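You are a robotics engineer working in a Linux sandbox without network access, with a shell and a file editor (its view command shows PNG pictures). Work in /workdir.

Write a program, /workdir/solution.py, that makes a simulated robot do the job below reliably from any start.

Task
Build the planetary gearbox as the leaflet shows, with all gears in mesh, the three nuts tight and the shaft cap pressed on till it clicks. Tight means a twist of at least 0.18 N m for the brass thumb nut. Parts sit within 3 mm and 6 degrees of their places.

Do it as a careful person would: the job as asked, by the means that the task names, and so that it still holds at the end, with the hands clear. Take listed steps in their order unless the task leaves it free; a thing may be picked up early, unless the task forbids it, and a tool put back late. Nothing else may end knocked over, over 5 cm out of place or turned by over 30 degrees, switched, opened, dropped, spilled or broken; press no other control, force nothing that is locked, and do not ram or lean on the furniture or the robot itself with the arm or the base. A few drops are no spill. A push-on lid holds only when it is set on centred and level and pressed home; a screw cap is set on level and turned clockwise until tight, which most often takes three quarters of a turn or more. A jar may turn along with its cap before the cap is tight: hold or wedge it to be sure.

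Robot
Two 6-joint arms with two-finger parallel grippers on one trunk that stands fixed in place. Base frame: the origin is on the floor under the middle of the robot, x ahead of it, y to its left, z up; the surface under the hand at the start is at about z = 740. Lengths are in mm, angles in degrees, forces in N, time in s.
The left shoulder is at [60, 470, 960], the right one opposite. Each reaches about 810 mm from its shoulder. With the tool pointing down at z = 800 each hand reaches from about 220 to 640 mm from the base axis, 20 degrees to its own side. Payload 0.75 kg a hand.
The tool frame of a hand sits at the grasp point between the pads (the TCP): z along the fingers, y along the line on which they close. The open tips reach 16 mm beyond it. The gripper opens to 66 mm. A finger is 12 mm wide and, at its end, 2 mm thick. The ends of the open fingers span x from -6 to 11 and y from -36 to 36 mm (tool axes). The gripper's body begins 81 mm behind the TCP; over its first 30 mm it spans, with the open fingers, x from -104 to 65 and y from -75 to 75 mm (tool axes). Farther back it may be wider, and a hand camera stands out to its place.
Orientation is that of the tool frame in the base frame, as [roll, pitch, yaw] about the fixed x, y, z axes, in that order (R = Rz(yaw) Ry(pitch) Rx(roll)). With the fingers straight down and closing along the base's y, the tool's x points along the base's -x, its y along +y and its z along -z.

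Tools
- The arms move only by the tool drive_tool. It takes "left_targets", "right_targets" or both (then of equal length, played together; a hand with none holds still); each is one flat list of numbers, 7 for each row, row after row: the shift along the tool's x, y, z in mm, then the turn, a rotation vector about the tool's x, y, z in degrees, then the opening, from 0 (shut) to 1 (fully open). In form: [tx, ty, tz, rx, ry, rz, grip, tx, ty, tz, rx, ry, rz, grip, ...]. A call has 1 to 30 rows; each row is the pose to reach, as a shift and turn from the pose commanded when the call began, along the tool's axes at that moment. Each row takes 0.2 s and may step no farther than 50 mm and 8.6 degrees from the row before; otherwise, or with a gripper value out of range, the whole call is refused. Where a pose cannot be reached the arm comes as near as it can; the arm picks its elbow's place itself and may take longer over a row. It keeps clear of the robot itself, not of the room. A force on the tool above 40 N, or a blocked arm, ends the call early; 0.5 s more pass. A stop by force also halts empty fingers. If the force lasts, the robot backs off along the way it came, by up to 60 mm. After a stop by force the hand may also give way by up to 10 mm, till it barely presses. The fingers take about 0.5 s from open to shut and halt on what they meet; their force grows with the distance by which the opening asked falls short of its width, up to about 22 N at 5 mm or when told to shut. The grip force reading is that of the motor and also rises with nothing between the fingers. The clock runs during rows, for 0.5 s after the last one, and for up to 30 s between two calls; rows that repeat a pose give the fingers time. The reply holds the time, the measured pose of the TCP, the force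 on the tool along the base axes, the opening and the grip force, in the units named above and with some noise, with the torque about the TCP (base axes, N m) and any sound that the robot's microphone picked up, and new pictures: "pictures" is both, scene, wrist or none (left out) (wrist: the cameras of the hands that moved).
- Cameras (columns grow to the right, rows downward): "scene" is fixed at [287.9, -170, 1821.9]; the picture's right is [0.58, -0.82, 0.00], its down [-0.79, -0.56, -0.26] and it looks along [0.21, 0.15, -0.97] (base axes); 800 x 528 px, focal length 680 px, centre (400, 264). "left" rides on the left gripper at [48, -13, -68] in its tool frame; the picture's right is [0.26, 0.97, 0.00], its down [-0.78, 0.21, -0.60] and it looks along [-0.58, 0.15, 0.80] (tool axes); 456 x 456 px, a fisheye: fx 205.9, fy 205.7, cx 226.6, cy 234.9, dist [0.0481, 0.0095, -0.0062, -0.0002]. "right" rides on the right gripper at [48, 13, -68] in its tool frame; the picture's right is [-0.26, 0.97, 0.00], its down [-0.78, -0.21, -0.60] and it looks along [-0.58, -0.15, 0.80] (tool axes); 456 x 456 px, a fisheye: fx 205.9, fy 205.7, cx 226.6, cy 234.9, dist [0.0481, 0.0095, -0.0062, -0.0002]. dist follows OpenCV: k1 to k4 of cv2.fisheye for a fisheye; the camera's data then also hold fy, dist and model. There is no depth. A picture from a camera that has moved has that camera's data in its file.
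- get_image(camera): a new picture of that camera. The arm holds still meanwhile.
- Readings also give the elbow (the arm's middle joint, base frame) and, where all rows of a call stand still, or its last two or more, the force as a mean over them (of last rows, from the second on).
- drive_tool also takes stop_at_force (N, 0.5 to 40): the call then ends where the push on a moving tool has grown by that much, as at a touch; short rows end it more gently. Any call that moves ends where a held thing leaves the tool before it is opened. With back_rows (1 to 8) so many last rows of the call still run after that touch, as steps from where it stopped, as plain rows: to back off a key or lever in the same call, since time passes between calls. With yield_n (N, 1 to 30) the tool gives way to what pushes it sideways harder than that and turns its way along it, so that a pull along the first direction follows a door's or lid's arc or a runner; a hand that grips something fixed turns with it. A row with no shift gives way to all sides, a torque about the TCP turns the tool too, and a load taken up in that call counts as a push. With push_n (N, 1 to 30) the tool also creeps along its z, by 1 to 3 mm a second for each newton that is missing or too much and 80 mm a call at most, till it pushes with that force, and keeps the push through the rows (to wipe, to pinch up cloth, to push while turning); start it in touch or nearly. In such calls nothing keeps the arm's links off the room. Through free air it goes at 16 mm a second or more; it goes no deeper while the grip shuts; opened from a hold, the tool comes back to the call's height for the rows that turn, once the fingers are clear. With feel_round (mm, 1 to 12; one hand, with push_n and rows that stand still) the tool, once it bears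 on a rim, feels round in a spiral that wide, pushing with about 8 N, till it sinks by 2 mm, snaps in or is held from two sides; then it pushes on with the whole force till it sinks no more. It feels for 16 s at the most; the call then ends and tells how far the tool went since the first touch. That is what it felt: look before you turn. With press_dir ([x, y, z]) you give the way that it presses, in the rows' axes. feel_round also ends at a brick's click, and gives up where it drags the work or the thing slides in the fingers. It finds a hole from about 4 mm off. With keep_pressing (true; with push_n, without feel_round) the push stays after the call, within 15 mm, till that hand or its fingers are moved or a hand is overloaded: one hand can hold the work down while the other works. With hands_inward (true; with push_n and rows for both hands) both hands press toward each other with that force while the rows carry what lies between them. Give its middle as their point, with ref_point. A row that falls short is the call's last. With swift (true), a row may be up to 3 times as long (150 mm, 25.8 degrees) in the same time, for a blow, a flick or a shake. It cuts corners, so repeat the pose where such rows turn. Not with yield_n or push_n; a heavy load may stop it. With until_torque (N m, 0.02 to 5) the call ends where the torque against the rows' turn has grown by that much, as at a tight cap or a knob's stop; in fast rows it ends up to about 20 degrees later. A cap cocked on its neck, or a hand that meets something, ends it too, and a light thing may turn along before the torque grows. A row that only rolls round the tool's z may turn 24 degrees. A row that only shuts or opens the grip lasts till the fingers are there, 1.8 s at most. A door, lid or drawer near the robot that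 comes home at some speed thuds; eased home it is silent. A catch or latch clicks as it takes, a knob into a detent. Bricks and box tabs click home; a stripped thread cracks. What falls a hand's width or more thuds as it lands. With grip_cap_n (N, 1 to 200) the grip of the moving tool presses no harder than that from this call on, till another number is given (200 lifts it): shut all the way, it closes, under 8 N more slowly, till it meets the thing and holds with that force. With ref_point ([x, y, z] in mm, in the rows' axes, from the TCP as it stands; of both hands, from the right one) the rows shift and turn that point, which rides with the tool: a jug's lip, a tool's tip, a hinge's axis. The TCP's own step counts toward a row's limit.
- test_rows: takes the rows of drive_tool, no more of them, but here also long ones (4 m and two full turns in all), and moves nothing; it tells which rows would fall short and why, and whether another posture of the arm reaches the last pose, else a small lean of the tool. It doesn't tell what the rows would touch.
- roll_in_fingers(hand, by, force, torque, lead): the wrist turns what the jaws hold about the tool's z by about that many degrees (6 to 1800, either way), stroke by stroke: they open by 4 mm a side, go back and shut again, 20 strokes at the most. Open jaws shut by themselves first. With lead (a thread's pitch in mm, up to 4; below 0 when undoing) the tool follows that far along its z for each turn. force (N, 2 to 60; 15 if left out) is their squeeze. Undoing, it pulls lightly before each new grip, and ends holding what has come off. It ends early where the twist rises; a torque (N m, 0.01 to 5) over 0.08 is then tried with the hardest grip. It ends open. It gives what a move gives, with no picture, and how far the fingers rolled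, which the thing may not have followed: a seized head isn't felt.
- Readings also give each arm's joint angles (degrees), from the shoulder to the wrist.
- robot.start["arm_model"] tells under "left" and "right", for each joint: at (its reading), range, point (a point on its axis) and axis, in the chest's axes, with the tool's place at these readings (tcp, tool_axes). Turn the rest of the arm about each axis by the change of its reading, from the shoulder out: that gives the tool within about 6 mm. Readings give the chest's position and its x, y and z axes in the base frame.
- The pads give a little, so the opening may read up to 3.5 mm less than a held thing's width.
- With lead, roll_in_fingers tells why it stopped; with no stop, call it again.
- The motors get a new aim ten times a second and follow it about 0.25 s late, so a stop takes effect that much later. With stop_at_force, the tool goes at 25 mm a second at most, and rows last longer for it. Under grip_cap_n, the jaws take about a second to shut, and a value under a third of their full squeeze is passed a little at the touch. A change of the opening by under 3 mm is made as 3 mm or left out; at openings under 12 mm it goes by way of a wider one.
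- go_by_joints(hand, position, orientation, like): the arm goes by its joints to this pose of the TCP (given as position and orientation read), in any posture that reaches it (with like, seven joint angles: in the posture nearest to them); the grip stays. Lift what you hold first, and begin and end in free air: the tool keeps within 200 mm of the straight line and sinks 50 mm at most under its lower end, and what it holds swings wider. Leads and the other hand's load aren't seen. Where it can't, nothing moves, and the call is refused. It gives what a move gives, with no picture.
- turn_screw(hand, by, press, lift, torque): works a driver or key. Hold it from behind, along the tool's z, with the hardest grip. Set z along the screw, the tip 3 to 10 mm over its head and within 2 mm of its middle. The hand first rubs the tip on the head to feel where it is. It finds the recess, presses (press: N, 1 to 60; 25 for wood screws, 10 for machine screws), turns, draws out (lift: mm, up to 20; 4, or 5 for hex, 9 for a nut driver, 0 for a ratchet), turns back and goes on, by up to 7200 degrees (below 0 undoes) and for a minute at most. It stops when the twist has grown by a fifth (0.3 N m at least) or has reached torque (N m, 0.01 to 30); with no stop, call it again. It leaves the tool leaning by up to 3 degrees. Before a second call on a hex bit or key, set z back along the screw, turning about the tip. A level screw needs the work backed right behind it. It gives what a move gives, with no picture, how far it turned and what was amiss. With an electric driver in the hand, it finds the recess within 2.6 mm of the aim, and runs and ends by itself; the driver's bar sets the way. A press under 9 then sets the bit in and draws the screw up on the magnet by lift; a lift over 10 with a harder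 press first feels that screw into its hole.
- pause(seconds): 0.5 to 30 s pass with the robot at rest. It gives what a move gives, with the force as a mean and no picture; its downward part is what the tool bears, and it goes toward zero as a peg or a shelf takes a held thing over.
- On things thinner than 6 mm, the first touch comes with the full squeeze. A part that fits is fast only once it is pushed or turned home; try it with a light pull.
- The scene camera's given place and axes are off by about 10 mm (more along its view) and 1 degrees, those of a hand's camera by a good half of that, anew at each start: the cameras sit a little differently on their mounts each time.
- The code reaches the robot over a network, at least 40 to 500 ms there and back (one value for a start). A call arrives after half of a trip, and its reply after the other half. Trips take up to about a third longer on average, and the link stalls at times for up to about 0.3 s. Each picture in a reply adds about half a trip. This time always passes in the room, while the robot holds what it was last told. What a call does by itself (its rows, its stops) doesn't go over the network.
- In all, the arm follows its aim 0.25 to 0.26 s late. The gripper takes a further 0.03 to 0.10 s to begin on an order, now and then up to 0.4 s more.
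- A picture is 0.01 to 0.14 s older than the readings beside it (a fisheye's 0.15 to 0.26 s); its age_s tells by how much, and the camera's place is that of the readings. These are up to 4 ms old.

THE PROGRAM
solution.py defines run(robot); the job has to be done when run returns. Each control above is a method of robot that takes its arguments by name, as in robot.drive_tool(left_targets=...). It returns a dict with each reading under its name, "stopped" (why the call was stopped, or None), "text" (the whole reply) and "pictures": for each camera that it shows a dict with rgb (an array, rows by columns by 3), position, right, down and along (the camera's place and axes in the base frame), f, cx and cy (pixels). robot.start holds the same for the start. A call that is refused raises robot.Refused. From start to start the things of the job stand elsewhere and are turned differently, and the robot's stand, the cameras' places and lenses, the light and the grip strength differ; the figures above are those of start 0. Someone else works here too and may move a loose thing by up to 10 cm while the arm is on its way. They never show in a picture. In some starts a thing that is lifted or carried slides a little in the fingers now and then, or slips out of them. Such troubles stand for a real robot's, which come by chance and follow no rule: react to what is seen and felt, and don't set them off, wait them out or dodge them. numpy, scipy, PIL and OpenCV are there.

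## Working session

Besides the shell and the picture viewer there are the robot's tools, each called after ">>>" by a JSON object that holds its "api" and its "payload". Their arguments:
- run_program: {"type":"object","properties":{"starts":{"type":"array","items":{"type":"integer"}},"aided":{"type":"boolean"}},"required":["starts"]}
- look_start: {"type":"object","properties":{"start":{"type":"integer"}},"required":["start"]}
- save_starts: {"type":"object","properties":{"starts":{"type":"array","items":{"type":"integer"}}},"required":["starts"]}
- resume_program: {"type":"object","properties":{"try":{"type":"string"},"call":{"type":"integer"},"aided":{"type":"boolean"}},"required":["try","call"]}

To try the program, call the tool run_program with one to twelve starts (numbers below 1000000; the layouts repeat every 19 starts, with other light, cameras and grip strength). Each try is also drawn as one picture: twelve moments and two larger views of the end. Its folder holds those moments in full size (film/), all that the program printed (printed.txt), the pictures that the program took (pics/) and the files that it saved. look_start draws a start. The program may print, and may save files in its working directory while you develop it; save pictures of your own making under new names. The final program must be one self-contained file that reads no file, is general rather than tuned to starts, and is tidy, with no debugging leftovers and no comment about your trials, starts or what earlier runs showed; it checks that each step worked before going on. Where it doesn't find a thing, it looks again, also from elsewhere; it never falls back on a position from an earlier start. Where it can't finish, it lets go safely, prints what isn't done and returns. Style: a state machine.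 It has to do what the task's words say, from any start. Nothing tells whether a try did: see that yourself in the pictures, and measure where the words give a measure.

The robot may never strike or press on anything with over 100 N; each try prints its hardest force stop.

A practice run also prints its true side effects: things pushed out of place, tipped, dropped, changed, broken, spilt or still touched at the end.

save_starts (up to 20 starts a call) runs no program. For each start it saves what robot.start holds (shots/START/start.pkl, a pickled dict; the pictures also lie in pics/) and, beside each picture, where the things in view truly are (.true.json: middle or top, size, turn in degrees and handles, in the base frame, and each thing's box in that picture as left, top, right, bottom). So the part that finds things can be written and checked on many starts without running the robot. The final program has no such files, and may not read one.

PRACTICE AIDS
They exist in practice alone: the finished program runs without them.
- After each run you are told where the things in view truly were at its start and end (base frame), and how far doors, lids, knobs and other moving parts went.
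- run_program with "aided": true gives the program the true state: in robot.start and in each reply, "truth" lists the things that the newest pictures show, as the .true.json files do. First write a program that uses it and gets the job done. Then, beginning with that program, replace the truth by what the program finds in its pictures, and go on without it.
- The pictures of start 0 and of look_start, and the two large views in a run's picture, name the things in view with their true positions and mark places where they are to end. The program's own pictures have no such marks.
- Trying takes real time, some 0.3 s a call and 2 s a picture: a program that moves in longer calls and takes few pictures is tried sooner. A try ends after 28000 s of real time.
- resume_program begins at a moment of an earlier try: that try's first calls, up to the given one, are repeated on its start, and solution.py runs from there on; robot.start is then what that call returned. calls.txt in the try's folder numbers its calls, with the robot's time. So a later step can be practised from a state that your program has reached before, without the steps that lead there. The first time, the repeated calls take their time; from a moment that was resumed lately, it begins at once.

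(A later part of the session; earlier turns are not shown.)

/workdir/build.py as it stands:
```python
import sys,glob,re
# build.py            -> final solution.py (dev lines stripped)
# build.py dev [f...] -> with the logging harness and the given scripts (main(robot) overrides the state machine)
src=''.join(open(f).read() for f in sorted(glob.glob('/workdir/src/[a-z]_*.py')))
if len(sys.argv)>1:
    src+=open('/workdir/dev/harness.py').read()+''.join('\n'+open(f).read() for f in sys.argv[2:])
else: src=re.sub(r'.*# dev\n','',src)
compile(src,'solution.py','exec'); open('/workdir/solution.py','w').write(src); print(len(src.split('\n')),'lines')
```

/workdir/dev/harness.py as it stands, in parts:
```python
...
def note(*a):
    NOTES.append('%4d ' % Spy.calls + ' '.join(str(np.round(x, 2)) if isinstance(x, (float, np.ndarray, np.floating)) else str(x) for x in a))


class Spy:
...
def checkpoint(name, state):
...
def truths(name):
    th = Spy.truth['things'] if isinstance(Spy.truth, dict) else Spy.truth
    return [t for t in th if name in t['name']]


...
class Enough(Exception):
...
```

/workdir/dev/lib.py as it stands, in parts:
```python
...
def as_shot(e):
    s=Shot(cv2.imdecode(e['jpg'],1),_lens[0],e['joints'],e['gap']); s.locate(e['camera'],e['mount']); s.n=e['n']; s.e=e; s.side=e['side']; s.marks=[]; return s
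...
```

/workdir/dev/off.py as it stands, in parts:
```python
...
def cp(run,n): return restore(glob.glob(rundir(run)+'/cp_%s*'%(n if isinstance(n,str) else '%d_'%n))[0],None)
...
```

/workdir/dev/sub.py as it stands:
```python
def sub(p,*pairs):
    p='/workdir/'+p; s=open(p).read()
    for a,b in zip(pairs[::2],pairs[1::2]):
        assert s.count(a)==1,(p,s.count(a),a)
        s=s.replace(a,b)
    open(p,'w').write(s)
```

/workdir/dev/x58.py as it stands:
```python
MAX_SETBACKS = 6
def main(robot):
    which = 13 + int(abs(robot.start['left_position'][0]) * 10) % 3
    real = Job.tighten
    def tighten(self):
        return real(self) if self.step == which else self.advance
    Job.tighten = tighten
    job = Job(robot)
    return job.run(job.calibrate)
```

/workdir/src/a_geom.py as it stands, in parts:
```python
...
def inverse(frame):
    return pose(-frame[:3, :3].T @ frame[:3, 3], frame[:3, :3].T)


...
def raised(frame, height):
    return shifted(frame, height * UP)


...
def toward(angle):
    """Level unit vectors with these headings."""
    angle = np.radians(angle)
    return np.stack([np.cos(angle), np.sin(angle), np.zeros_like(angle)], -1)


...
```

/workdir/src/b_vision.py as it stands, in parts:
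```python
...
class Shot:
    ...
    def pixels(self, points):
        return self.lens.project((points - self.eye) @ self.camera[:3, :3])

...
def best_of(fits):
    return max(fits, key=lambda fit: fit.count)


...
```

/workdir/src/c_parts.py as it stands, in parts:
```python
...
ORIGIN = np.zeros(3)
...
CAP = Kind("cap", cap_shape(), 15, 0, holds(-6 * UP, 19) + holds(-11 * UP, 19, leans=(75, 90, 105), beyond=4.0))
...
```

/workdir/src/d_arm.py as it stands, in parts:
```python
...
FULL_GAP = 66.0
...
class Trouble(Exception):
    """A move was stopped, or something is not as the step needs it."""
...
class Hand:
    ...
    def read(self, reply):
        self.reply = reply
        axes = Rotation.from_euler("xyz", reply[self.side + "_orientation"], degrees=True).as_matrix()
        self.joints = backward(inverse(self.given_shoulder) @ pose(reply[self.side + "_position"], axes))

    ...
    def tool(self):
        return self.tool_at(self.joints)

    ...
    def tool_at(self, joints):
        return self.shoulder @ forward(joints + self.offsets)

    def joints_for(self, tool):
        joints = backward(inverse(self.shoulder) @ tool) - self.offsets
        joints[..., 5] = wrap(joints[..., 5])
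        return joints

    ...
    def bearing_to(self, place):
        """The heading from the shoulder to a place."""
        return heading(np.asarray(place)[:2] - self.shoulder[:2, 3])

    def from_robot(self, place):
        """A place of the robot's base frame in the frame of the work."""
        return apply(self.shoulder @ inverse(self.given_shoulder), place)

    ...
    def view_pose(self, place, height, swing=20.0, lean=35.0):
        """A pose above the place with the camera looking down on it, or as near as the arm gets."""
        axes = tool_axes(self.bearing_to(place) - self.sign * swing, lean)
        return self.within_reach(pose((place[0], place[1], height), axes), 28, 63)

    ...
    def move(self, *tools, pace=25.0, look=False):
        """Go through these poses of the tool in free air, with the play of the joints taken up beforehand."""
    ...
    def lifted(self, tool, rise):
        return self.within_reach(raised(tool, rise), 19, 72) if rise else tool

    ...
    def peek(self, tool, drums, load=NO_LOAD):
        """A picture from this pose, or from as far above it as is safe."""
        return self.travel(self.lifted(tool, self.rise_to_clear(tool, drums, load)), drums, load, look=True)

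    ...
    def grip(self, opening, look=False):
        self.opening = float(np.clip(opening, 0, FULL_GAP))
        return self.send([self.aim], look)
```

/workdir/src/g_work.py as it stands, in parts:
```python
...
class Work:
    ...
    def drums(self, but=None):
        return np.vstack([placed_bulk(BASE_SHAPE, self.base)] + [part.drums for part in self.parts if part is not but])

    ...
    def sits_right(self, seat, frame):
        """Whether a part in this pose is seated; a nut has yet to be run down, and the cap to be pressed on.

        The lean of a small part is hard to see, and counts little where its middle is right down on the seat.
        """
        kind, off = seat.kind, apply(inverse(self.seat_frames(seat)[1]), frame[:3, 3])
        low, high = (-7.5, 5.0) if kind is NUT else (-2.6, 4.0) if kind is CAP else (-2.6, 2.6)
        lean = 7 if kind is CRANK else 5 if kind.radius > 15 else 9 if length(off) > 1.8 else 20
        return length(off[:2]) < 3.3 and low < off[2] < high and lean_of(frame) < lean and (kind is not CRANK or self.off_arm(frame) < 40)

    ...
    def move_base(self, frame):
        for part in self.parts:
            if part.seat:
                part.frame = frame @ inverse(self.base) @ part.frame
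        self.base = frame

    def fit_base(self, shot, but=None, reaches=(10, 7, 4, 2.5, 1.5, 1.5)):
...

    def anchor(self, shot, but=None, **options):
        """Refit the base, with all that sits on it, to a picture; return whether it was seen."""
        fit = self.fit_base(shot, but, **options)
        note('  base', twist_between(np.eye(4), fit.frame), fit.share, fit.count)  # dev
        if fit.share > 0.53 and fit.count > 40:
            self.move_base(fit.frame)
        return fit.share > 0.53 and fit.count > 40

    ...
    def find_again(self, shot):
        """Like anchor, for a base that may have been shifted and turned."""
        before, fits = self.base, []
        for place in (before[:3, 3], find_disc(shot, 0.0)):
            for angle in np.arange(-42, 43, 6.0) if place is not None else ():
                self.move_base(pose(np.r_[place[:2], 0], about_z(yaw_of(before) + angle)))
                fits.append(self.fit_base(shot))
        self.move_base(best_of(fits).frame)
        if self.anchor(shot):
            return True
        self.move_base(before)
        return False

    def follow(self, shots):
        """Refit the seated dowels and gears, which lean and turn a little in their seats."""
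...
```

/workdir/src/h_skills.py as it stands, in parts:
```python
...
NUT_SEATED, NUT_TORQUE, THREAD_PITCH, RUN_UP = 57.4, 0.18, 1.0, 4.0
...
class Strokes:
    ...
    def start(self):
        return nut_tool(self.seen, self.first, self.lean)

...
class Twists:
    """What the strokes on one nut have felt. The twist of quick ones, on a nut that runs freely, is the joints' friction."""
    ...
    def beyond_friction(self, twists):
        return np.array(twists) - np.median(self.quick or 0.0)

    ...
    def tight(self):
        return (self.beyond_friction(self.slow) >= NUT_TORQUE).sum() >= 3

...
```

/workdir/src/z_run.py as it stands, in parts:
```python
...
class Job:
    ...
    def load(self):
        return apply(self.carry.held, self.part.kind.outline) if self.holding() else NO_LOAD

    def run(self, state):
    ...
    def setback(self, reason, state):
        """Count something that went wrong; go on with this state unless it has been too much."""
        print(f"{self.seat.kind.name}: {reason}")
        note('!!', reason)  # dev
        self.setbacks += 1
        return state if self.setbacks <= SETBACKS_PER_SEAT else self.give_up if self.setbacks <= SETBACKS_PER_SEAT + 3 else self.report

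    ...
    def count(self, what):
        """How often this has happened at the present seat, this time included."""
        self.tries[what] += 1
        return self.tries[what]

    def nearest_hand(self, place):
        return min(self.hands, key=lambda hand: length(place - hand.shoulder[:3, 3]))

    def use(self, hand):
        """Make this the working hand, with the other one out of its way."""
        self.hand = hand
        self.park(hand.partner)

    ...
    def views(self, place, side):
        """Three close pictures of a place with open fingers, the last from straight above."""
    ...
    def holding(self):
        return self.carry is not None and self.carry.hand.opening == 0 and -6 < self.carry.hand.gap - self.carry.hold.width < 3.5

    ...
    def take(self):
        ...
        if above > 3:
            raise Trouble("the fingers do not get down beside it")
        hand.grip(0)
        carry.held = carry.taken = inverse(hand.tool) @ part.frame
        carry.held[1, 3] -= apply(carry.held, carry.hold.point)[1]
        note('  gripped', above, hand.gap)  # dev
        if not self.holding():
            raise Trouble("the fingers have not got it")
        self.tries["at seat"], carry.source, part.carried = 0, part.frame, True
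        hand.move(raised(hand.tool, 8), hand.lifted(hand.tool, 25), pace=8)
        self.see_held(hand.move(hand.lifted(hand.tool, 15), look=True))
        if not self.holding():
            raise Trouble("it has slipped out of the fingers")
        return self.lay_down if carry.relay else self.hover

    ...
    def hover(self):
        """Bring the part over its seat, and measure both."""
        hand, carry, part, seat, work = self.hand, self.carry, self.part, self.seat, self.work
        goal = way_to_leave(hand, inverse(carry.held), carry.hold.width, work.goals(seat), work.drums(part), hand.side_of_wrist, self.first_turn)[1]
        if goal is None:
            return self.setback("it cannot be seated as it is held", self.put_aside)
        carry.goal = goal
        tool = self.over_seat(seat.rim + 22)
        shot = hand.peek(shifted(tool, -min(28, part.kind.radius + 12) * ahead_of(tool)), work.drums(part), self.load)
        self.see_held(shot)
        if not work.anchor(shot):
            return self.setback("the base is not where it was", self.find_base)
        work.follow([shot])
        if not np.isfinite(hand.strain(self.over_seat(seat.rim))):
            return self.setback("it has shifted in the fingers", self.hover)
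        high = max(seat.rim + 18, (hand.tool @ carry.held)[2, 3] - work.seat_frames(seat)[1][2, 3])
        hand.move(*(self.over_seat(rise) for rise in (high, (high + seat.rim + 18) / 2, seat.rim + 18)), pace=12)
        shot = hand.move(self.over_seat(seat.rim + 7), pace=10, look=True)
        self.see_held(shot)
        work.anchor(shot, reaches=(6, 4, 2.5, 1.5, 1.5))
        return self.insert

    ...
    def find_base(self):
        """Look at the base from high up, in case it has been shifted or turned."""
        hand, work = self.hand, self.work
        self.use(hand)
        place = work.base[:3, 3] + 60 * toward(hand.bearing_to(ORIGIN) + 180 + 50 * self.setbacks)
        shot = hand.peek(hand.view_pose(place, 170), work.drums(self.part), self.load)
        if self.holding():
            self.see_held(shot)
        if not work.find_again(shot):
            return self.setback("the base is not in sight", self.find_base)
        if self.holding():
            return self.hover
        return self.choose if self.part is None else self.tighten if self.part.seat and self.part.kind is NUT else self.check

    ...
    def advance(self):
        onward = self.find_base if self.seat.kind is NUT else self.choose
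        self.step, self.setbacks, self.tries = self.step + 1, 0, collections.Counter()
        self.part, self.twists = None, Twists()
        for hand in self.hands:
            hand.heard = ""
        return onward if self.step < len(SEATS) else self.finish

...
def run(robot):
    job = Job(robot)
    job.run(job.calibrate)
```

```bash
cd /workdir; sed -n '/^class Shape/,/^def fit_mount/p' src/b_vision.py | head -210; grep -n "def tool_axes" -A8 src/a_geom.py; grep -n "HUES\|def plane" -A3 src/b_vision.py | head -40
```

```text
class Shape:
    """The edges of a thing in its own frame.

    An edge point holds: place (3), direction (3), outward (3), the drop to the lower rim that
    makes the outline on the near side, the step (1: brighter inside, -1: darker, 0: any change)
    and the hue in which it shows.
    """

    def __init__(self):
        self.points = np.zeros((0, 12))
        self.walls, self.solids, self.bulk = [], [], []

    def add(self, places, directions, outward, step, hue="light", drop=0.0):
        tail = np.tile([drop, step, list(HUES).index(hue)], (len(places), 1))
        self.points = np.vstack([self.points, np.hstack([places, np.broadcast_to(directions, places.shape),
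                                                         np.broadcast_to(outward, places.shape), tail])])
        return self

    def rim(self, middle, radius, step, hue="light", drop=0.0, arc=(0, 360), spacing=1.2):
        count = int(np.clip(np.radians(arc[1] - arc[0]) * radius / spacing, 6, 160))
        angles = arc[0] + (arc[1] - arc[0]) * (np.arange(count) + 0.5) / count
        return self.add(middle + radius * toward(angles), toward(angles + 90), toward(angles), step, hue, drop)

    def line(self, start, end, outward, step, hue="light", drop=0.0, spacing=1.5):
        start, end = np.array(start, float), np.array(end, float)
        along = np.linspace(0, 1, max(2, int(length(end - start) / spacing)))[:, None]
        return self.add(start + along * (end - start), unit(end - start), np.array(outward, float), step, hue, drop)

    def wall(self, middle, radius, drop, step, hue="light"):
        """The two straight outlines of an upright drum whose top is at the middle."""
        self.walls.append((np.array(middle, float), radius, drop, step, hue))
        return self

    def solid(self, middle, radius, drop):
        self.solids.append((middle[0], middle[1], middle[2] - drop, middle[2], radius))
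        return self

    def bulge(self, middles, radius):
        """Drums with their tops at these middles, which the gripper has to keep clear of."""
        self.bulk += [(*middle, radius) for middle in np.atleast_2d(middles)]
        return self

    def join(self, other, frame):
        """Add the edges of another shape that is placed in this one's frame."""
        points = other.points.copy()
        points[:, :9] = (points[:, :9].reshape(-1, 3) @ frame[:3, :3].T).reshape(-1, 9)
        points[:, :3] += frame[:3, 3]
        self.points = np.vstack([self.points, points])
        return self

    def seen_from(self, eye):
        """The edge points that show from this place."""
        view = Shape()
        way, drop = eye - self.points[:, :3], self.points[:, 9]
        near = (way * self.points[:, 6:9]).sum(1) > 0
        lower = self.points[(drop > 0) & (near != (way[:, 2] < -drop))]
        lower[:, 2] -= lower[:, 9]
        view.points = np.vstack([self.points[(drop == 0) | (near != (way[:, 2] > 0))], lower])
        for middle, radius, drop, step, hue in self.walls:
            apart = length((eye - middle)[:2])
            if apart > 3 * radius:
                for side in (-1, 1):
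                    outward = toward(heading(eye - middle) + side * np.degrees(np.arccos(radius / apart)))
                    top = middle + radius * outward
                    view.line(top - UP, top - (drop - 1) * UP, outward, step, hue)
        return view.points[~hidden_by(self.solids, eye, view.points[:, :3])]


def edge_profiles(shot, edges, frame, reach):
    """Pixels and normals of the edges, and the steepness of the picture across each of them.

    The frame leads from the edges' own axes to those of the camera.
    """
    places = apply(frame, edges[:, :3])
    pixels = shot.lens.project(places)
    along = unit(shot.lens.project(places + 0.1 * edges[:, 3:6] @ frame[:3, :3].T) - pixels)
    normals = along[:, ::-1] * (1, -1)
    outward = shot.lens.project(places + 0.1 * edges[:, 6:9] @ frame[:3, :3].T) - pixels
    normals = normals * np.where((outward * normals).sum(1) < 0, -1, 1)[:, None]
    across = np.arange(-reach - 3, reach + 3.1, 0.5)
    spots = (pixels[:, None, None] + across[:, None, None] * normals[:, None, None]
             + np.array([-0.7, 0.7])[:, None] * along[:, None, None])

    def slope(hue, chosen):
        return -2 * ndimage.gaussian_filter1d(sample(shot.plane(hue), spots[chosen]).mean(-1), 1.6, axis=1, order=1)[:, 5:-5]
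    slopes = np.zeros((len(edges), len(across) - 10), np.float32)
    for step, index in np.unique(edges[:, 10:], axis=0):
        chosen, hue = (edges[:, 10:] == (step, index)).all(1), list(HUES)[int(index)]
        slopes[chosen] = step * slope(hue, chosen) if step else np.hypot(slope(hue, chosen), slope("light", chosen) / 2)
    return pixels, normals, slopes


def match_edges(shot, edges, frame, reach):
    """For each edge point: the pixel where it truly shows, the normal there, and a weight."""
    pixels, normals, slope = edge_profiles(shot, edges, frame, reach)
    across = (np.arange(slope.shape[1]) - (slope.shape[1] - 1) / 2) / 2
    before, here, after = slope[:, :-2], slope[:, 1:-1], slope[:, 2:]
    merit = np.where((here >= before) & (here > after), here, 0) * np.exp(-(across[1:-1] / reach) ** 2)
    best = np.arange(len(edges)), merit.argmax(1)
    bend = np.minimum(before[best] - 2 * here[best] + after[best], -1e-6)
    shift = across[1:-1][best[1]] + np.clip((before[best] - after[best]) / (4 * bend), -0.3, 0.3)
    weights = np.where(merit[best] > 0, np.clip((here[best] - 1.0) / 8.0, 0, 1), 0)
    return pixels + shift[:, None] * normals, normals, weights


def edge_equations(shot, edges, frame, reach):
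    """Rows that tie a twist of the edges' frame (in its own axes) to how far each edge is off."""
    found, normals, weights = match_edges(shot, edges, frame, reach)
    places = apply(frame, edges[:, :3])
    pixels = shot.lens.project(places)
    slopes = np.stack([((shot.lens.project(places + 0.05 * frame[:3, k]) - pixels) * normals).sum(1) / 0.05
                       for k in range(3)], 1)
    return np.hstack([np.radians(np.cross(edges[:, :3], slopes)), slopes]), ((found - pixels) * normals).sum(1), weights


class Fit:
    """A fitted pose, what the edges tell of its twist, and the share of the edges that matched."""

    def __init__(self, frame, information, share, count):
        self.frame, self.information, self.share, self.count = frame, information, share, count


def best_of(fits):
    return max(fits, key=lambda fit: fit.count)


def own_twist(first, second):
    """The twist from one frame to another in the axes of the first."""
    return twist_between(np.eye(4), inverse(first) @ second)


def fit_edges(views, frame, spread, reaches, expected=None, pivot=np.eye(4)):
    """Move the frame till its edges lie on those of the pictures.

    views(frame) lists (shot, camera pose, edges); spread says how far each part of the twist may be from the
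    expected frame, at a pivot that rides with it; reaches says how many pixels to search, round by round.
    """
    expected = frame if expected is None else expected
    axes, levers = pivot[:3, :3].T, np.radians(np.cross(np.eye(3), pivot[:3, 3])).T
    scaled = np.block([[axes, 0 * axes], [axes @ levers, axes]]) / np.array(spread)[:, None]
    prior = scaled.T @ scaled
    fit = Fit(frame, np.zeros((6, 6)), 0.0, 0)
    for reach in reaches:
        parts = [edge_equations(shot, edges, inverse(camera) @ fit.frame, reach)
                 for shot, camera, edges in views(fit.frame) if len(edges)]
        if not parts:
            return Fit(fit.frame, np.zeros((6, 6)), 0.0, 0)
        rows, misses, weights = (np.concatenate(column) for column in zip(*parts))
        twist, pull = np.zeros(6), prior @ own_twist(fit.frame, expected)
        for width in (reach, reach / 2, max(reach / 4, 0.5), max(reach / 5, 0.4)):
            trusted = weights / (1 + ((misses - rows @ twist) / width) ** 2) ** 2
            information = (rows * trusted[:, None]).T @ rows
            twist = np.linalg.solve(information + prior, rows.T @ (trusted * misses) + pull)
        matched = (weights > 0.1) & (abs(misses - rows @ twist) < 0.8)
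        fit = Fit(fit.frame @ nudged(np.eye(4), twist), information, float(matched.mean()), int(matched.sum()))
    return fit


def edges_in_view(shot, shape, frame, others=()):
    """The edges of a placed shape that neither the fingers nor the other drums hide."""
    edges = shape.seen_from(apply(inverse(frame), shot.eye))
    places = apply(frame, edges[:, :3])
    seen = shot.sees(places, 3.5)
    near = np.linalg.norm(places - shot.tool[:3, 3], axis=1) < 26
    if near.any():
        seen[near] = shot.sees_between_fingers(places[near])
    return edges[seen & ~hidden_by(others, shot.eye, places)]


def fit_shape(shots, shape, frame, spread, reaches=(4, 2.5, 1.5, 1.5), others=(), **options):
    return fit_edges(lambda now: [(shot, shot.camera, edges_in_view(shot, shape, now, others)) for shot in shots],
                     frame, spread, reaches, **options)


def edge_strength(shot, shape, frame, others=()):
    """How well the picture bears out the shape's edges at this very pose."""
    edges = edges_in_view(shot, shape, frame, others)
    if len(edges) < 8:
        return 0.0
    return float(np.clip(edge_profiles(shot, edges, inverse(shot.camera) @ frame, 1)[2].max(1), -8, 12).mean())


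def finger_edges(gap, eye):
    """The edges of both fingers in the tool frame that stand out against the room."""
    shape = Shape()
    for side in (-1, 1):
        def at(x, y, z):
            return x, side * (y + gap / 2), z
        if side * eye[1] < gap / 2 - 6:
            shape.line(at(-3.0, 0.15, 13.4), at(-25.1, 6.33, -46.7), (-1, 0, 0), -1, spacing=2.7)
        shape.line(at(0.2, -0.12, 16), at(5.8, -0.12, 16), (0, 0, 1), -1, spacing=0.9)
        shape.line(at(8.18, 3.16, 13.4), at(16.8, 22.67, -30.8), (0.5, side, 0), -1, spacing=2.0)
    return shape.points


def fit_mount(shots, given):
115:def tool_axes(azimuth, lean, camera_up=True):
116-    """Fingers leaning from straight down toward the azimuth, closing along a level line."""
117-    return about_z(azimuth) @ about_y(180 - lean) @ about_z(180 * camera_up)
118-
119-
120-def forward(joints):
121-    """The tool's pose, seen from the shoulder."""
122-    upper = about_z(joints[0]) @ about_y(joints[1])
123-    fore = upper @ about_y(joints[2])
12:HUES = {"light": (0.33, 0.34, 0.33), "teal": (-1.0, 0.5, 0.5), "yellow": (0.5, 0.5, -1.3), "red": (1.0, -1.0, 0.0),
13-        "blue": (-0.7, -0.3, 1.0), "green": (-0.7, 1.0, -0.3), "white": (0.0, 0.0, 1.0), "steel": (-0.9, 0.0, 1.4)}
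14-
15-
--
81:    def plane(self, hue):
82-        if hue not in self.planes:
83:            self.planes[hue] = self.rgb @ np.float32(HUES[hue])
84-        return self.planes[hue]
85-
86-    @functools.cached_property
--
150:        tail = np.tile([drop, step, list(HUES).index(hue)], (len(places), 1))
151-        self.points = np.vstack([self.points, np.hstack([places, np.broadcast_to(directions, places.shape),
152-                                                         np.broadcast_to(outward, places.shape), tail])])
153-        return self
--
224:        chosen, hue = (edges[:, 10:] == (step, index)).all(1), list(HUES)[int(index)]
225-        slopes[chosen] = step * slope(hue, chosen) if step else np.hypot(slope(hue, chosen), slope("light", chosen) / 2)
226-    return pixels, normals, slopes
227-
```

```bash
cd /workdir
python3 - <<'EOF'
exec(open('dev/sub.py').read())
sub('src/g_work.py','''(-2.6, 4.0) if kind is CAP else (-2.6, 2.6)''','''(-5.0, 4.0) if kind is CAP else (-3.3, 2.6)''',
'''    def anchor(self, shot, but=None, **options):
        """Refit the base, with all that sits on it, to a picture; return whether it was seen."""
        fit = self.fit_base(shot, but, **options)
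''','''    def anchor(self, shot, but=None, least=0.53, **options):
        """Refit the base, with all that sits on it, to a picture; return whether so much of it was seen."""
        fit = self.fit_base(shot, but, **options)
''','''        if fit.share > 0.53 and fit.count > 40:
            self.move_base(fit.frame)
        return fit.share > 0.53 and fit.count > 40''','''        seen = fit.share > least and fit.count > 40
        if seen:
            self.move_base(fit.frame)
        return seen''',
'''        before, fits = self.base, []
''','''        before, fits, unmoved = self.base, [], self.fit_base(shot)
''','''        self.move_base(best_of(fits).frame)
''','''        self.move_base((best_of(fits) if best_of(fits).count > 1.1 * unmoved.count + 5 else unmoved).frame)
''')
sub('src/z_run.py','''        if not work.anchor(shot):
            return self.setback("the base is not where it was", self.find_base)
        work.follow([shot])''','''        least = 0.38 if self.tries["base found"] else 0.53
        if not work.anchor(shot, least=least):
            return self.setback("the base is not where it was", self.find_base)
        work.follow([shot])''',
'''        work.anchor(shot, reaches=(6, 4, 2.5, 1.5, 1.5))''','''        work.anchor(shot, least=least, reaches=(6, 4, 2.5, 1.5, 1.5))''',
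'''hand.bearing_to(ORIGIN) + 180 + 50 * self.setbacks)''','''hand.bearing_to(ORIGIN) + 180 + 25 * np.sin(2.0 * self.setbacks))''',
'''        if self.holding():
            return self.hover
        return self.choose if''','''        if self.holding():
            self.count("base found")
            return self.hover
        return self.choose if''',
'''        self.tries["at seat"], carry.source, part.carried = 0, part.frame, True
''','''        self.tries["at seat"], carry.source, part.carried = 0, part.frame, True
        hand.heard = hand.partner.heard = ""
''','''        self.part, self.twists = None, Twists()
        for hand in self.hands:
            hand.heard = ""
''','''        self.part, self.twists = None, Twists()
''')
sub('src/h_skills.py','''        return (self.beyond_friction(self.slow) >= NUT_TORQUE).sum() >= 3''','''        return (self.beyond_friction(self.quick + self.slow) >= NUT_TORQUE).sum() >= 2''')
EOF
cat > dev/x59.py <<'EOF'
def drop_it(self):
    hand, carry, work = self.hand, self.carry, self.work
    share = (0.0, 0.25, 0.45, 0.6, 0.75, 0.9)[int(abs(self.robot.start['left_position'][0]) * 10) % 6]
    here, there = hand.tool, raised(carry.goal @ inverse(carry.held), 35)
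    goal = hand.tool_at((1 - share) * hand.joints + share * hand.joints_for(there))
    hand.peek(goal, work.drums(self.part), self.load)
    note('DROP', share, (hand.tool @ carry.held)[:3, 3])
    hand.grip(25)
    hand.opening = 0
    hand.grip(0)
    raise Trouble('dropped on purpose')
def main(robot):
    job = Job(robot)
    real = Job.hover
    def hover(self):
        try:
            drop_it(self)
        except Trouble:
            pass
        hand, work = self.hand, self.work
        place = np.r_[hand.tool[:2, 3], 0]
        hand.move(hand.lifted(hand.tool, 35))
        hand.opening = FULL_GAP
        shots = [hand.peek(hand.view_pose(place + 70 * toward(hand.bearing_to(place) + angle), 140), work.drums()) for angle in (180, 70, -70)]
        for t in truths('dowel'):
            note('T', t)
        lying = [t for t in truths('dowel') if t.get('tilt', 0) > 30]
        if lying:
            at = hand.from_robot(lying[0]['centre'])
            self.use(self.nearest_hand(at))
            self.views(at, 1)
            for t in truths('dowel'):
                note('T', t)
        checkpoint(f'{Spy.calls}_end', self)
        raise Enough()
    Job.hover = hover
    return job.run(job.calibrate)
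EOF
python3 build.py dev dev/x59.py
```

```text
2511 lines
```

>>> {"api": "run_program", "payload": {"starts": [114,115,118,119,120,121,122,125], "aided": true}}

```text
start 114: the program ran to its end; ended at 191 s after 64 calls; force stops 0; side effects: none; picture: runs/059_start114/film.png
truly, at the start (base frame, mm): steel dowel middle [430.0, 150.0, 763.0], turned -90.0 degrees; planet gear middle [440.0, 395.0, 759.0], turned -90.0 degrees; steel dowel middle [488.0, 150.0, 763.0], turned -90.0 degrees; planet gear middle [445.0, 207.0, 755.0], turned -16.0 degrees; steel dowel middle [546.0, 150.0, 763.0], turned -90.0 degrees; planet gear middle [376.0, 145.0, 753.0], turned 53.0 degrees; blue bearing middle [510.0, 400.0, 757.0], turned -90.0 degrees; blue bearing middle [510.0, 340.0, 757.0], turned -90.0 degrees; blue bearing middle [510.0, 280.0, 757.0], turned -90.0 degrees; blue bearing middle [510.0, 220.0, 757.0], turned -90.0 degrees; sun gear middle [640.0, 210.0, 780.0], turned -90.0 degrees; ring gear middle [645.0, 360.0, 760.0], turned 148.0 degrees; three-armed cover middle [601.0, -320.0, 761.0], turned -90.0 degrees; hand crank middle [686.0, -87.0, 765.0], turned 92.0 degrees; brass thumb nut middle [435.0, -140.0, 758.0], turned -90.0 degrees; brass thumb nut middle [435.0, -205.0, 758.0], turned -90.0 degrees
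truly, at the end (base frame, mm): steel dowel middle [430.0, 150.0, 763.0], turned -90.0 degrees; planet gear middle [440.0, 395.0, 759.0], turned -90.0 degrees; steel dowel middle [488.0, 150.0, 763.0], turned -90.0 degrees; planet gear middle [445.0, 207.0, 755.0], turned -16.0 degrees; steel dowel middle [559.0, 62.0, 786.0], turned -100.0 degrees; planet gear middle [376.0, 145.0, 753.0], turned 53.0 degrees; blue bearing middle [510.0, 400.0, 757.0], turned -90.0 degrees; blue bearing middle [510.0, 340.0, 757.0], turned -90.0 degrees; blue bearing middle [510.0, 280.0, 757.0], turned -90.0 degrees; blue bearing middle [510.0, 220.0, 757.0], turned -90.0 degrees; sun gear middle [640.0, 210.0, 780.0], turned -90.0 degrees; ring gear middle [645.0, 360.0, 760.0], turned 148.0 degrees; three-armed cover middle [601.0, -320.0, 761.0], turned -90.0 degrees; hand crank middle [686.0, -87.0, 765.0], turned 92.0 degrees; brass thumb nut middle [435.0, -140.0, 758.0], turned -90.0 degrees; brass thumb nut middle [435.0, -205.0, 758.0], turned -90.0 degrees
['  56 == hover 0 left t 167.7'] 0 setbacks calls 64 real 89 cpu 13

start 115: the program ran to its end; ended at 186 s after 67 calls; force stops 0; side effects: none; picture: runs/059_start115/film.png
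truly, at the start (base frame, mm): steel dowel middle [480.0, 150.0, 763.0], turned -90.0 degrees; planet gear middle [490.0, 395.0, 759.0], turned -90.0 degrees; steel dowel middle [538.0, 150.0, 763.0], turned -90.0 degrees; planet gear middle [490.0, 320.0, 759.0], turned -90.0 degrees; steel dowel middle [596.0, 150.0, 763.0], turned -90.0 degrees; planet gear middle [416.0, 164.0, 751.0], turned -126.0 degrees; blue bearing middle [560.0, 400.0, 757.0], turned -90.0 degrees; blue bearing middle [560.0, 340.0, 757.0], turned -90.0 degrees; blue bearing middle [560.0, 280.0, 757.0], turned -90.0 degrees; blue bearing middle [560.0, 220.0, 757.0], turned -90.0 degrees; sun gear middle [690.0, 210.0, 780.0], turned -90.0 degrees; ring gear middle [753.0, 345.0, 757.0], turned -35.0 degrees; three-armed cover middle [651.0, -320.0, 761.0], turned -90.0 degrees; hand crank middle [685.0, -159.0, 765.0], turned -90.0 degrees; brass thumb nut middle [485.0, -140.0, 758.0], turned -90.0 degrees; brass thumb nut middle [485.0, -205.0, 758.0], turned -90.0 degrees
truly, at the end (base frame, mm): steel dowel middle [480.0, 150.0, 763.0], turned -90.0 degrees; planet gear middle [490.0, 395.0, 759.0], turned -90.0 degrees; steel dowel middle [538.0, 150.0, 763.0], turned -90.0 degrees; planet gear middle [490.0, 320.0, 759.0], turned -90.0 degrees; steel dowel middle [581.0, 113.0, 752.0], turned -80.0 degrees; planet gear middle [416.0, 164.0, 751.0], turned -126.0 degrees; blue bearing middle [560.0, 400.0, 757.0], turned -90.0 degrees; blue bearing middle [560.0, 340.0, 757.0], turned -90.0 degrees; blue bearing middle [560.0, 280.0, 757.0], turned -90.0 degrees; blue bearing middle [560.0, 220.0, 757.0], turned -90.0 degrees; sun gear middle [690.0, 210.0, 780.0], turned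 -90.0 degrees; ring gear middle [753.0, 345.0, 757.0], turned -35.0 degrees; three-armed cover middle [651.0, -320.0, 761.0], turned -90.0 degrees; hand crank middle [685.0, -159.0, 765.0], turned -90.0 degrees; brass thumb nut middle [485.0, -140.0, 758.0], turned -90.0 degrees; brass thumb nut middle [485.0, -205.0, 758.0], turned -90.0 degrees
['  55 == hover 0 left t 150.6'] 0 setbacks calls 67 real 86 cpu 11

start 118: the program ran to its end; ended at 166 s after 66 calls; force stops 0; side effects: none; picture: runs/059_start118/film.png
truly, at the start (base frame, mm): steel dowel middle [480.0, 150.0, 763.0], turned -90.0 degrees; planet gear middle [490.0, 395.0, 759.0], turned -90.0 degrees; steel dowel middle [538.0, 150.0, 763.0], turned -90.0 degrees; planet gear middle [384.0, 209.0, 747.0], turned -25.0 degrees; steel dowel middle [596.0, 150.0, 763.0], turned -90.0 degrees; planet gear middle [504.0, 201.0, 755.0], turned -144.0 degrees; blue bearing middle [560.0, 400.0, 757.0], turned -90.0 degrees; blue bearing middle [560.0, 340.0, 757.0], turned -90.0 degrees; blue bearing middle [560.0, 280.0, 757.0], turned -90.0 degrees; blue bearing middle [560.0, 220.0, 757.0], turned -90.0 degrees; sun gear middle [690.0, 210.0, 780.0], turned -90.0 degrees; ring gear middle [701.0, 370.0, 759.0], turned 32.0 degrees; three-armed cover middle [651.0, -320.0, 761.0], turned -90.0 degrees; hand crank middle [685.0, -159.0, 765.0], turned -90.0 degrees; brass thumb nut middle [485.0, -140.0, 758.0], turned -90.0 degrees; brass thumb nut middle [485.0, -205.0, 758.0], turned -90.0 degrees
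truly, at the end (base frame, mm): steel dowel middle [480.0, 150.0, 763.0], turned -90.0 degrees; planet gear middle [490.0, 395.0, 759.0], turned -90.0 degrees; steel dowel middle [538.0, 150.0, 763.0], turned -90.0 degrees; planet gear middle [384.0, 209.0, 747.0], turned -25.0 degrees; steel dowel middle [595.0, 52.0, 764.0], turned -101.0 degrees; planet gear middle [504.0, 201.0, 755.0], turned -144.0 degrees; blue bearing middle [560.0, 400.0, 757.0], turned -90.0 degrees; blue bearing middle [560.0, 340.0, 757.0], turned -90.0 degrees; blue bearing middle [560.0, 280.0, 757.0], turned -90.0 degrees; blue bearing middle [560.0, 220.0, 757.0], turned -90.0 degrees; sun gear middle [690.0, 210.0, 780.0], turned -90.0 degrees; ring gear middle [701.0, 370.0, 759.0], turned 32.0 degrees; three-armed cover middle [651.0, -320.0, 761.0], turned -90.0 degrees; hand crank middle [685.0, -159.0, 765.0], turned -90.0 degrees; brass thumb nut middle [485.0, -140.0, 758.0], turned -90.0 degrees; brass thumb nut middle [485.0, -205.0, 758.0], turned -90.0 degrees
['  55 == hover 0 left t 138.8'] 0 setbacks calls 66 real 83 cpu 11

start 119: the program ran to its end; ended at 204 s after 68 calls; force stops 0; side effects: none; picture: runs/059_start119/film.png
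truly, at the start (base frame, mm): steel dowel middle [430.0, 250.0, 763.0], turned -90.0 degrees; planet gear middle [440.0, 495.0, 759.0], turned -90.0 degrees; steel dowel middle [488.0, 250.0, 763.0], turned -90.0 degrees; planet gear middle [348.0, 281.0, 747.0], turned 170.0 degrees; steel dowel middle [546.0, 250.0, 763.0], turned -90.0 degrees; planet gear middle [435.0, 302.0, 755.0], turned 7.0 degrees; blue bearing middle [510.0, 500.0, 757.0], turned -90.0 degrees; blue bearing middle [510.0, 440.0, 757.0], turned -90.0 degrees; blue bearing middle [510.0, 380.0, 757.0], turned -90.0 degrees; blue bearing middle [510.0, 320.0, 757.0], turned -90.0 degrees; sun gear middle [640.0, 310.0, 780.0], turned -90.0 degrees; ring gear middle [707.0, 452.0, 756.0], turned -176.0 degrees; three-armed cover middle [601.0, -220.0, 761.0], turned -90.0 degrees; hand crank middle [635.0, -59.0, 765.0], turned -90.0 degrees; brass thumb nut middle [359.0, -144.0, 747.0], turned -61.0 degrees; brass thumb nut middle [435.0, -105.0, 758.0], turned -90.0 degrees
truly, at the end (base frame, mm): steel dowel middle [430.0, 250.0, 763.0], turned -90.0 degrees; planet gear middle [440.0, 495.0, 759.0], turned -90.0 degrees; steel dowel middle [488.0, 250.0, 763.0], turned -90.0 degrees; planet gear middle [348.0, 281.0, 747.0], turned 170.0 degrees; steel dowel middle [537.0, 176.0, 764.0], turned -58.0 degrees; planet gear middle [435.0, 302.0, 755.0], turned 7.0 degrees; blue bearing middle [510.0, 500.0, 757.0], turned -90.0 degrees; blue bearing middle [510.0, 440.0, 757.0], turned -90.0 degrees; blue bearing middle [510.0, 380.0, 757.0], turned -90.0 degrees; blue bearing middle [510.0, 320.0, 757.0], turned -90.0 degrees; sun gear middle [640.0, 310.0, 780.0], turned -90.0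 degrees; ring gear middle [707.0, 452.0, 756.0], turned -176.0 degrees; three-armed cover middle [601.0, -220.0, 761.0], turned -90.0 degrees; hand crank middle [635.0, -59.0, 765.0], turned -90.0 degrees; brass thumb nut middle [359.0, -144.0, 747.0], turned -61.0 degrees; brass thumb nut middle [435.0, -105.0, 758.0], turned -90.0 degrees
['  56 == hover 0 left t 163.6'] 0 setbacks calls 68 real 91 cpu 11

start 120: the program ran to its end; ended at 202 s after 66 calls; force stops 0; side effects: none; picture: runs/059_start120/film.png
truly, at the start (base frame, mm): steel dowel middle [480.0, 100.0, 763.0], turned -90.0 degrees; planet gear middle [436.0, 60.0, 755.0], turned -7.0 degrees; steel dowel middle [538.0, 100.0, 763.0], turned -90.0 degrees; planet gear middle [490.0, 270.0, 759.0], turned -90.0 degrees; steel dowel middle [596.0, 100.0, 763.0], turned -90.0 degrees; planet gear middle [425.0, 136.0, 752.0], turned -165.0 degrees; blue bearing middle [560.0, 350.0, 757.0], turned -90.0 degrees; blue bearing middle [560.0, 290.0, 757.0], turned -90.0 degrees; blue bearing middle [560.0, 230.0, 757.0], turned -90.0 degrees; blue bearing middle [560.0, 170.0, 757.0], turned -90.0 degrees; sun gear middle [690.0, 160.0, 780.0], turned -90.0 degrees; ring gear middle [756.0, 325.0, 755.0], turned -177.0 degrees; three-armed cover middle [651.0, -370.0, 761.0], turned -90.0 degrees; hand crank middle [685.0, -209.0, 765.0], turned -90.0 degrees; brass thumb nut middle [485.0, -190.0, 758.0], turned -90.0 degrees; brass thumb nut middle [485.0, -255.0, 758.0], turned -90.0 degrees
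truly, at the end (base frame, mm): steel dowel middle [472.0, 151.0, 752.0], turned 105.0 degrees; planet gear middle [436.0, 60.0, 755.0], turned -7.0 degrees; steel dowel middle [538.0, 100.0, 763.0], turned -90.0 degrees; planet gear middle [490.0, 270.0, 759.0], turned -90.0 degrees; steel dowel middle [596.0, 100.0, 763.0], turned -90.0 degrees; planet gear middle [425.0, 136.0, 752.0], turned -165.0 degrees; blue bearing middle [560.0, 350.0, 757.0], turned -90.0 degrees; blue bearing middle [560.0, 290.0, 757.0], turned -90.0 degrees; blue bearing middle [560.0, 230.0, 757.0], turned -90.0 degrees; blue bearing middle [560.0, 170.0, 757.0], turned -90.0 degrees; sun gear middle [690.0, 160.0, 780.0], turned -90.0 degrees; ring gear middle [756.0, 325.0, 755.0], turned -177.0 degrees; three-armed cover middle [651.0, -370.0, 761.0], turned -90.0 degrees; hand crank middle [685.0, -209.0, 765.0], turned -90.0 degrees; brass thumb nut middle [485.0, -190.0, 758.0], turned -90.0 degrees; brass thumb nut middle [485.0, -255.0, 758.0], turned -90.0 degrees
['  53 == hover 0 right t 158.1'] 0 setbacks calls 66 real 95 cpu 13

start 121: the program ran to its end; ended at 179 s after 63 calls; force stops 0; side effects: none; picture: runs/059_start121/film.png
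truly, at the start (base frame, mm): steel dowel middle [430.0, 250.0, 763.0], turned -90.0 degrees; planet gear middle [440.0, 495.0, 759.0], turned -90.0 degrees; steel dowel middle [488.0, 250.0, 763.0], turned -90.0 degrees; planet gear middle [440.0, 420.0, 759.0], turned -90.0 degrees; steel dowel middle [546.0, 250.0, 763.0], turned -90.0 degrees; planet gear middle [372.0, 253.0, 752.0], turned 145.0 degrees; blue bearing middle [510.0, 500.0, 757.0], turned -90.0 degrees; blue bearing middle [510.0, 440.0, 757.0], turned -90.0 degrees; blue bearing middle [510.0, 380.0, 757.0], turned -90.0 degrees; blue bearing middle [510.0, 320.0, 757.0], turned -90.0 degrees; sun gear middle [640.0, 310.0, 780.0], turned -90.0 degrees; ring gear middle [692.0, 479.0, 755.0], turned 114.0 degrees; three-armed cover middle [601.0, -220.0, 761.0], turned -90.0 degrees; hand crank middle [675.0, 92.0, 765.0], turned 95.0 degrees; brass thumb nut middle [386.0, -148.0, 755.0], turned -113.0 degrees; brass thumb nut middle [435.0, -105.0, 758.0], turned -90.0 degrees
truly, at the end (base frame, mm): steel dowel middle [430.0, 250.0, 763.0], turned -90.0 degrees; planet gear middle [440.0, 495.0, 759.0], turned -90.0 degrees; steel dowel middle [488.0, 250.0, 763.0], turned -90.0 degrees; planet gear middle [440.0, 420.0, 759.0], turned -90.0 degrees; steel dowel middle [559.0, 124.0, 775.0], turned -109.0 degrees; planet gear middle [372.0, 253.0, 752.0], turned 145.0 degrees; blue bearing middle [510.0, 500.0, 757.0], turned -90.0 degrees; blue bearing middle [510.0, 440.0, 757.0], turned -90.0 degrees; blue bearing middle [510.0, 380.0, 757.0], turned -90.0 degrees; blue bearing middle [510.0, 320.0, 757.0], turned -90.0 degrees; sun gear middle [640.0, 310.0, 780.0], turned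 -90.0 degrees; ring gear middle [692.0, 479.0, 755.0], turned 114.0 degrees; three-armed cover middle [601.0, -220.0, 761.0], turned -90.0 degrees; hand crank middle [675.0, 92.0, 765.0], turned 95.0 degrees; brass thumb nut middle [386.0, -148.0, 755.0], turned -113.0 degrees; brass thumb nut middle [435.0, -105.0, 758.0], turned -90.0 degrees
['  55 == hover 0 left t 156.9'] 0 setbacks calls 63 real 84 cpu 12

start 122: the program ran to its end; ended at 174 s after 63 calls; force stops 0; side effects: none; picture: runs/059_start122/film.png
truly, at the start (base frame, mm): steel dowel middle [430.0, 150.0, 763.0], turned -90.0 degrees; planet gear middle [440.0, 395.0, 759.0], turned -90.0 degrees; steel dowel middle [488.0, 150.0, 763.0], turned -90.0 degrees; planet gear middle [360.0, 152.0, 747.0], turned 81.0 degrees; steel dowel middle [546.0, 150.0, 763.0], turned -90.0 degrees; planet gear middle [440.0, 245.0, 759.0], turned -90.0 degrees; blue bearing middle [510.0, 400.0, 757.0], turned -90.0 degrees; blue bearing middle [510.0, 340.0, 757.0], turned -90.0 degrees; blue bearing middle [510.0, 280.0, 757.0], turned -90.0 degrees; blue bearing middle [510.0, 220.0, 757.0], turned -90.0 degrees; sun gear middle [640.0, 210.0, 780.0], turned -90.0 degrees; ring gear middle [697.0, 341.0, 757.0], turned -82.0 degrees; three-armed cover middle [601.0, -320.0, 761.0], turned -90.0 degrees; hand crank middle [695.0, -107.0, 765.0], turned 94.0 degrees; brass thumb nut middle [435.0, -140.0, 758.0], turned -90.0 degrees; brass thumb nut middle [435.0, -205.0, 758.0], turned -90.0 degrees
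truly, at the end (base frame, mm): steel dowel middle [430.0, 150.0, 763.0], turned -90.0 degrees; planet gear middle [440.0, 395.0, 759.0], turned -90.0 degrees; steel dowel middle [488.0, 150.0, 763.0], turned -90.0 degrees; planet gear middle [360.0, 152.0, 747.0], turned 81.0 degrees; steel dowel middle [558.0, 23.0, 775.0], turned -114.0 degrees; planet gear middle [440.0, 245.0, 759.0], turned -90.0 degrees; blue bearing middle [510.0, 400.0, 757.0], turned -90.0 degrees; blue bearing middle [510.0, 340.0, 757.0], turned -90.0 degrees; blue bearing middle [510.0, 280.0, 757.0], turned -90.0 degrees; blue bearing middle [510.0, 220.0, 757.0], turned -90.0 degrees; sun gear middle [640.0, 210.0, 780.0], turned -90.0 degrees; ring gear middle [697.0, 341.0, 757.0], turned -82.0 degrees; three-armed cover middle [601.0, -320.0, 761.0], turned -90.0 degrees; hand crank middle [695.0, -107.0, 765.0], turned 94.0 degrees; brass thumb nut middle [435.0, -140.0, 758.0], turned -90.0 degrees; brass thumb nut middle [435.0, -205.0, 758.0], turned -90.0 degrees
['  55 == hover 0 left t 150.8'] 0 setbacks calls 63 real 78 cpu 11

start 125: the program ran to its end; ended at 169 s after 60 calls; force stops 0; side effects: none; picture: runs/059_start125/film.png
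truly, at the start (base frame, mm): steel dowel middle [430.0, 250.0, 763.0], turned -90.0 degrees; planet gear middle [440.0, 495.0, 759.0], turned -90.0 degrees; steel dowel middle [488.0, 250.0, 763.0], turned -90.0 degrees; planet gear middle [440.0, 420.0, 759.0], turned -90.0 degrees; steel dowel middle [670.0, 164.0, 763.0], turned -108.0 degrees; planet gear middle [351.0, 251.0, 747.0], turned 58.0 degrees; blue bearing middle [510.0, 500.0, 757.0], turned -90.0 degrees; blue bearing middle [510.0, 440.0, 757.0], turned -90.0 degrees; blue bearing middle [510.0, 380.0, 757.0], turned -90.0 degrees; blue bearing middle [510.0, 320.0, 757.0], turned -90.0 degrees; sun gear middle [640.0, 310.0, 780.0], turned -90.0 degrees; ring gear middle [695.0, 462.0, 757.0], turned -59.0 degrees; three-armed cover middle [601.0, -220.0, 761.0], turned -90.0 degrees; hand crank middle [635.0, -59.0, 765.0], turned -90.0 degrees; brass thumb nut middle [435.0, -149.0, 755.0], turned -2.0 degrees; brass thumb nut middle [435.0, -105.0, 758.0], turned -90.0 degrees
truly, at the end (base frame, mm): steel dowel middle [430.0, 250.0, 763.0], turned -90.0 degrees; planet gear middle [440.0, 495.0, 759.0], turned -90.0 degrees; steel dowel middle [488.0, 250.0, 763.0], turned -90.0 degrees; planet gear middle [440.0, 420.0, 759.0], turned -90.0 degrees; steel dowel middle [670.0, 165.0, 763.0], turned -108.0 degrees; planet gear middle [351.0, 251.0, 747.0], turned 58.0 degrees; blue bearing middle [510.0, 500.0, 757.0], turned -90.0 degrees; blue bearing middle [510.0, 440.0, 757.0], turned -90.0 degrees; blue bearing middle [510.0, 380.0, 757.0], turned -90.0 degrees; blue bearing middle [510.0, 320.0, 757.0], turned -90.0 degrees; sun gear middle [640.0, 310.0, 780.0], turned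 -90.0 degrees; ring gear middle [695.0, 462.0, 757.0], turned -59.0 degrees; three-armed cover middle [601.0, -220.0, 761.0], turned -90.0 degrees; hand crank middle [635.0, -59.0, 765.0], turned -90.0 degrees; brass thumb nut middle [435.0, -149.0, 755.0], turned -2.0 degrees; brass thumb nut middle [435.0, -105.0, 758.0], turned -90.0 degrees
['  52 == hover 0 left t 149.9'] 0 setbacks calls 60 real 82 cpu 12
```

```bash
cd /workdir; for d in runs/059_*; do echo "$d"; grep -h 'DROP' $d/notes.txt; grep -h " T {" $d/notes.txt | grep -v "'tilt': 0" | grep tilt | tail -1 | cut -c1-260; tail -1 $d/notes.txt | cut -c1-10; done
```

```text
runs/059_start114
  57 DROP 0.6 [33.5  52.34 98.17]
  64 T {'n
runs/059_start115
  56 DROP 0.25 [ 24.65 106.33  67.09]
  67 T {'name': 'steel dowel', 'centre': [581.0, 113.0, 752.0], 'size': [8.0, 8.0, 30.0], 'yaw': -80.0, 'tilt': 90, 'foot_top_z': [747.0, 757.0]}
  67 T {'n
runs/059_start118
  56 DROP 0.75 [34.46 39.03 80.08]
  66 T {'name': 'steel dowel', 'centre': [595.0, 52.0, 764.0], 'size': [8.0, 8.0, 30.0], 'yaw': -101.0, 'tilt': 90, 'foot_top_z': [759.0, 769.0]}
  66 T {'n
runs/059_start119
  57 DROP 0.45 [ 29.78  78.03 100.16]
  68 T {'name': 'steel dowel', 'centre': [537.0, 176.0, 764.0], 'size': [8.0, 8.0, 30.0], 'yaw': -58.0, 'tilt': 90, 'foot_top_z': [758.0, 770.0]}
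  68 T {'n
runs/059_start120
  54 DROP 0.0 [-96.15 137.92  61.51]
  66 T {'name': 'steel dowel', 'centre': [472.0, 151.0, 752.0], 'size': [8.0, 8.0, 30.0], 'yaw': 105.0, 'tilt': 90, 'foot_top_z': [747.0, 757.0]}
  66 T {'n
runs/059_start121
  56 DROP 0.9 [33.21 13.57 64.88]
  63 T {'n
runs/059_start122
  56 DROP 0.9 [32.59 12.5  67.89]
  63 T {'n
runs/059_start125
  53 DROP 0.0 [145.18  54.8   62.  ]
  60 T {'n
```

```bash
cd /workdir/dev; cat off.py ev.py | head -90; python3 - <<'EOF'
from off import *
ims=[]
for s,last in ((115,67),(118,66),(119,68),(120,66)):
    L=load(f'59:{s}')
    S=[e for e in L if e['kind']=='shot'][-6:]
    t=[t for t in (S[-1]['truth']['things'] if isinstance(S[-1]['truth'],dict) else S[-1]['truth']) if 'dowel' in t['name'] and t.get('tilt',0)>30][0]
    job=cp(f'59:{s}',last)
    at=job.hand.from_robot(t['centre'])
    for e in S:
        sh=as_shot(e); p=sh.pixels(at).astype(int)
        im=np.pad(sh.rgb.astype(np.uint8),((60,60),(60,60),(0,0)))
        p=np.clip(p,0,455)
        ims.append(cv2.resize(im[p[1]+15:p[1]+105,p[0]+15:p[0]+105],(250,250),interpolation=cv2.INTER_CUBIC))
cv2.imwrite('../v/a.png',np.vstack([np.hstack(ims[i:i+6]) for i in range(0,24,6)])[...,::-1])
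EOF
```

```text
import sys,pickle,time,glob,os
sys.path.insert(0,'/workdir/dev')
for f in sorted(glob.glob('/workdir/src/[a-z]_*.py'))+['/workdir/dev/harness.py']: exec(compile(open(f).read(),f,'exec'))
exec(open('/workdir/dev/lib.py').read().split("'exec'))\n",1)[1])
exec(open('/workdir/dev/sv.py').read().split("\n",1)[1])
def rundir(run): return glob.glob('/workdir/runs/%03d_start%s'%(int(run.split(':')[0]),run.split(':')[1]))[0]
def cps(run): return sorted(glob.glob(rundir(run)+'/cp_*'),key=lambda f:int(f.split('cp_')[1].split('_')[0]))
def cp(run,n): return restore(glob.glob(rundir(run)+'/cp_%s*'%(n if isinstance(n,str) else '%d_'%n))[0],None)
def flushnotes():
    print('\n'.join(NOTES)); NOTES.clear()
print=_print
from off import *
def things(sh):
    t=sh.e['truth']; return t['things'] if isinstance(t,dict) else t
def events(runs,kinds):
    for run in runs:
        L=[e for e in load(run) if e['kind']=='shot']
        N=open(rundir(run)+'/notes.txt').read().split('\n')
        C={int(c.split('cp_')[1].split('_')[0]):c for c in cps(run) if 'locate' in c}
        for l in N:
            if ' measured ' in l:
                n=int(l.split()[0]); c=max(k for k in C if k<n)
                step=int([x for x in N if x.startswith('%4d == locate'%c)][-1].split()[3])
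                if SEATS[step].kind in kinds:
                    yield run,n,restore(C[c],None),[as_shot(e) for e in L if c<e['n']<=n][-3:],[as_shot(e) for e in L if n<e['n']<=n+22]
def truth_of(run,shots,kind,place):
    c=[t for sh in shots for t in things(sh) if any(k in t['name'] and v is kind for k,v in NAMES.items())]
    c=[t for t in c if length((t['centre']-origin(run)-place)[:2])<25]
    return c[-1] if c else None
R50=['50:%d'%s for s in (0,1,2,3,4,5,7,8,11,14,15,16)]
```

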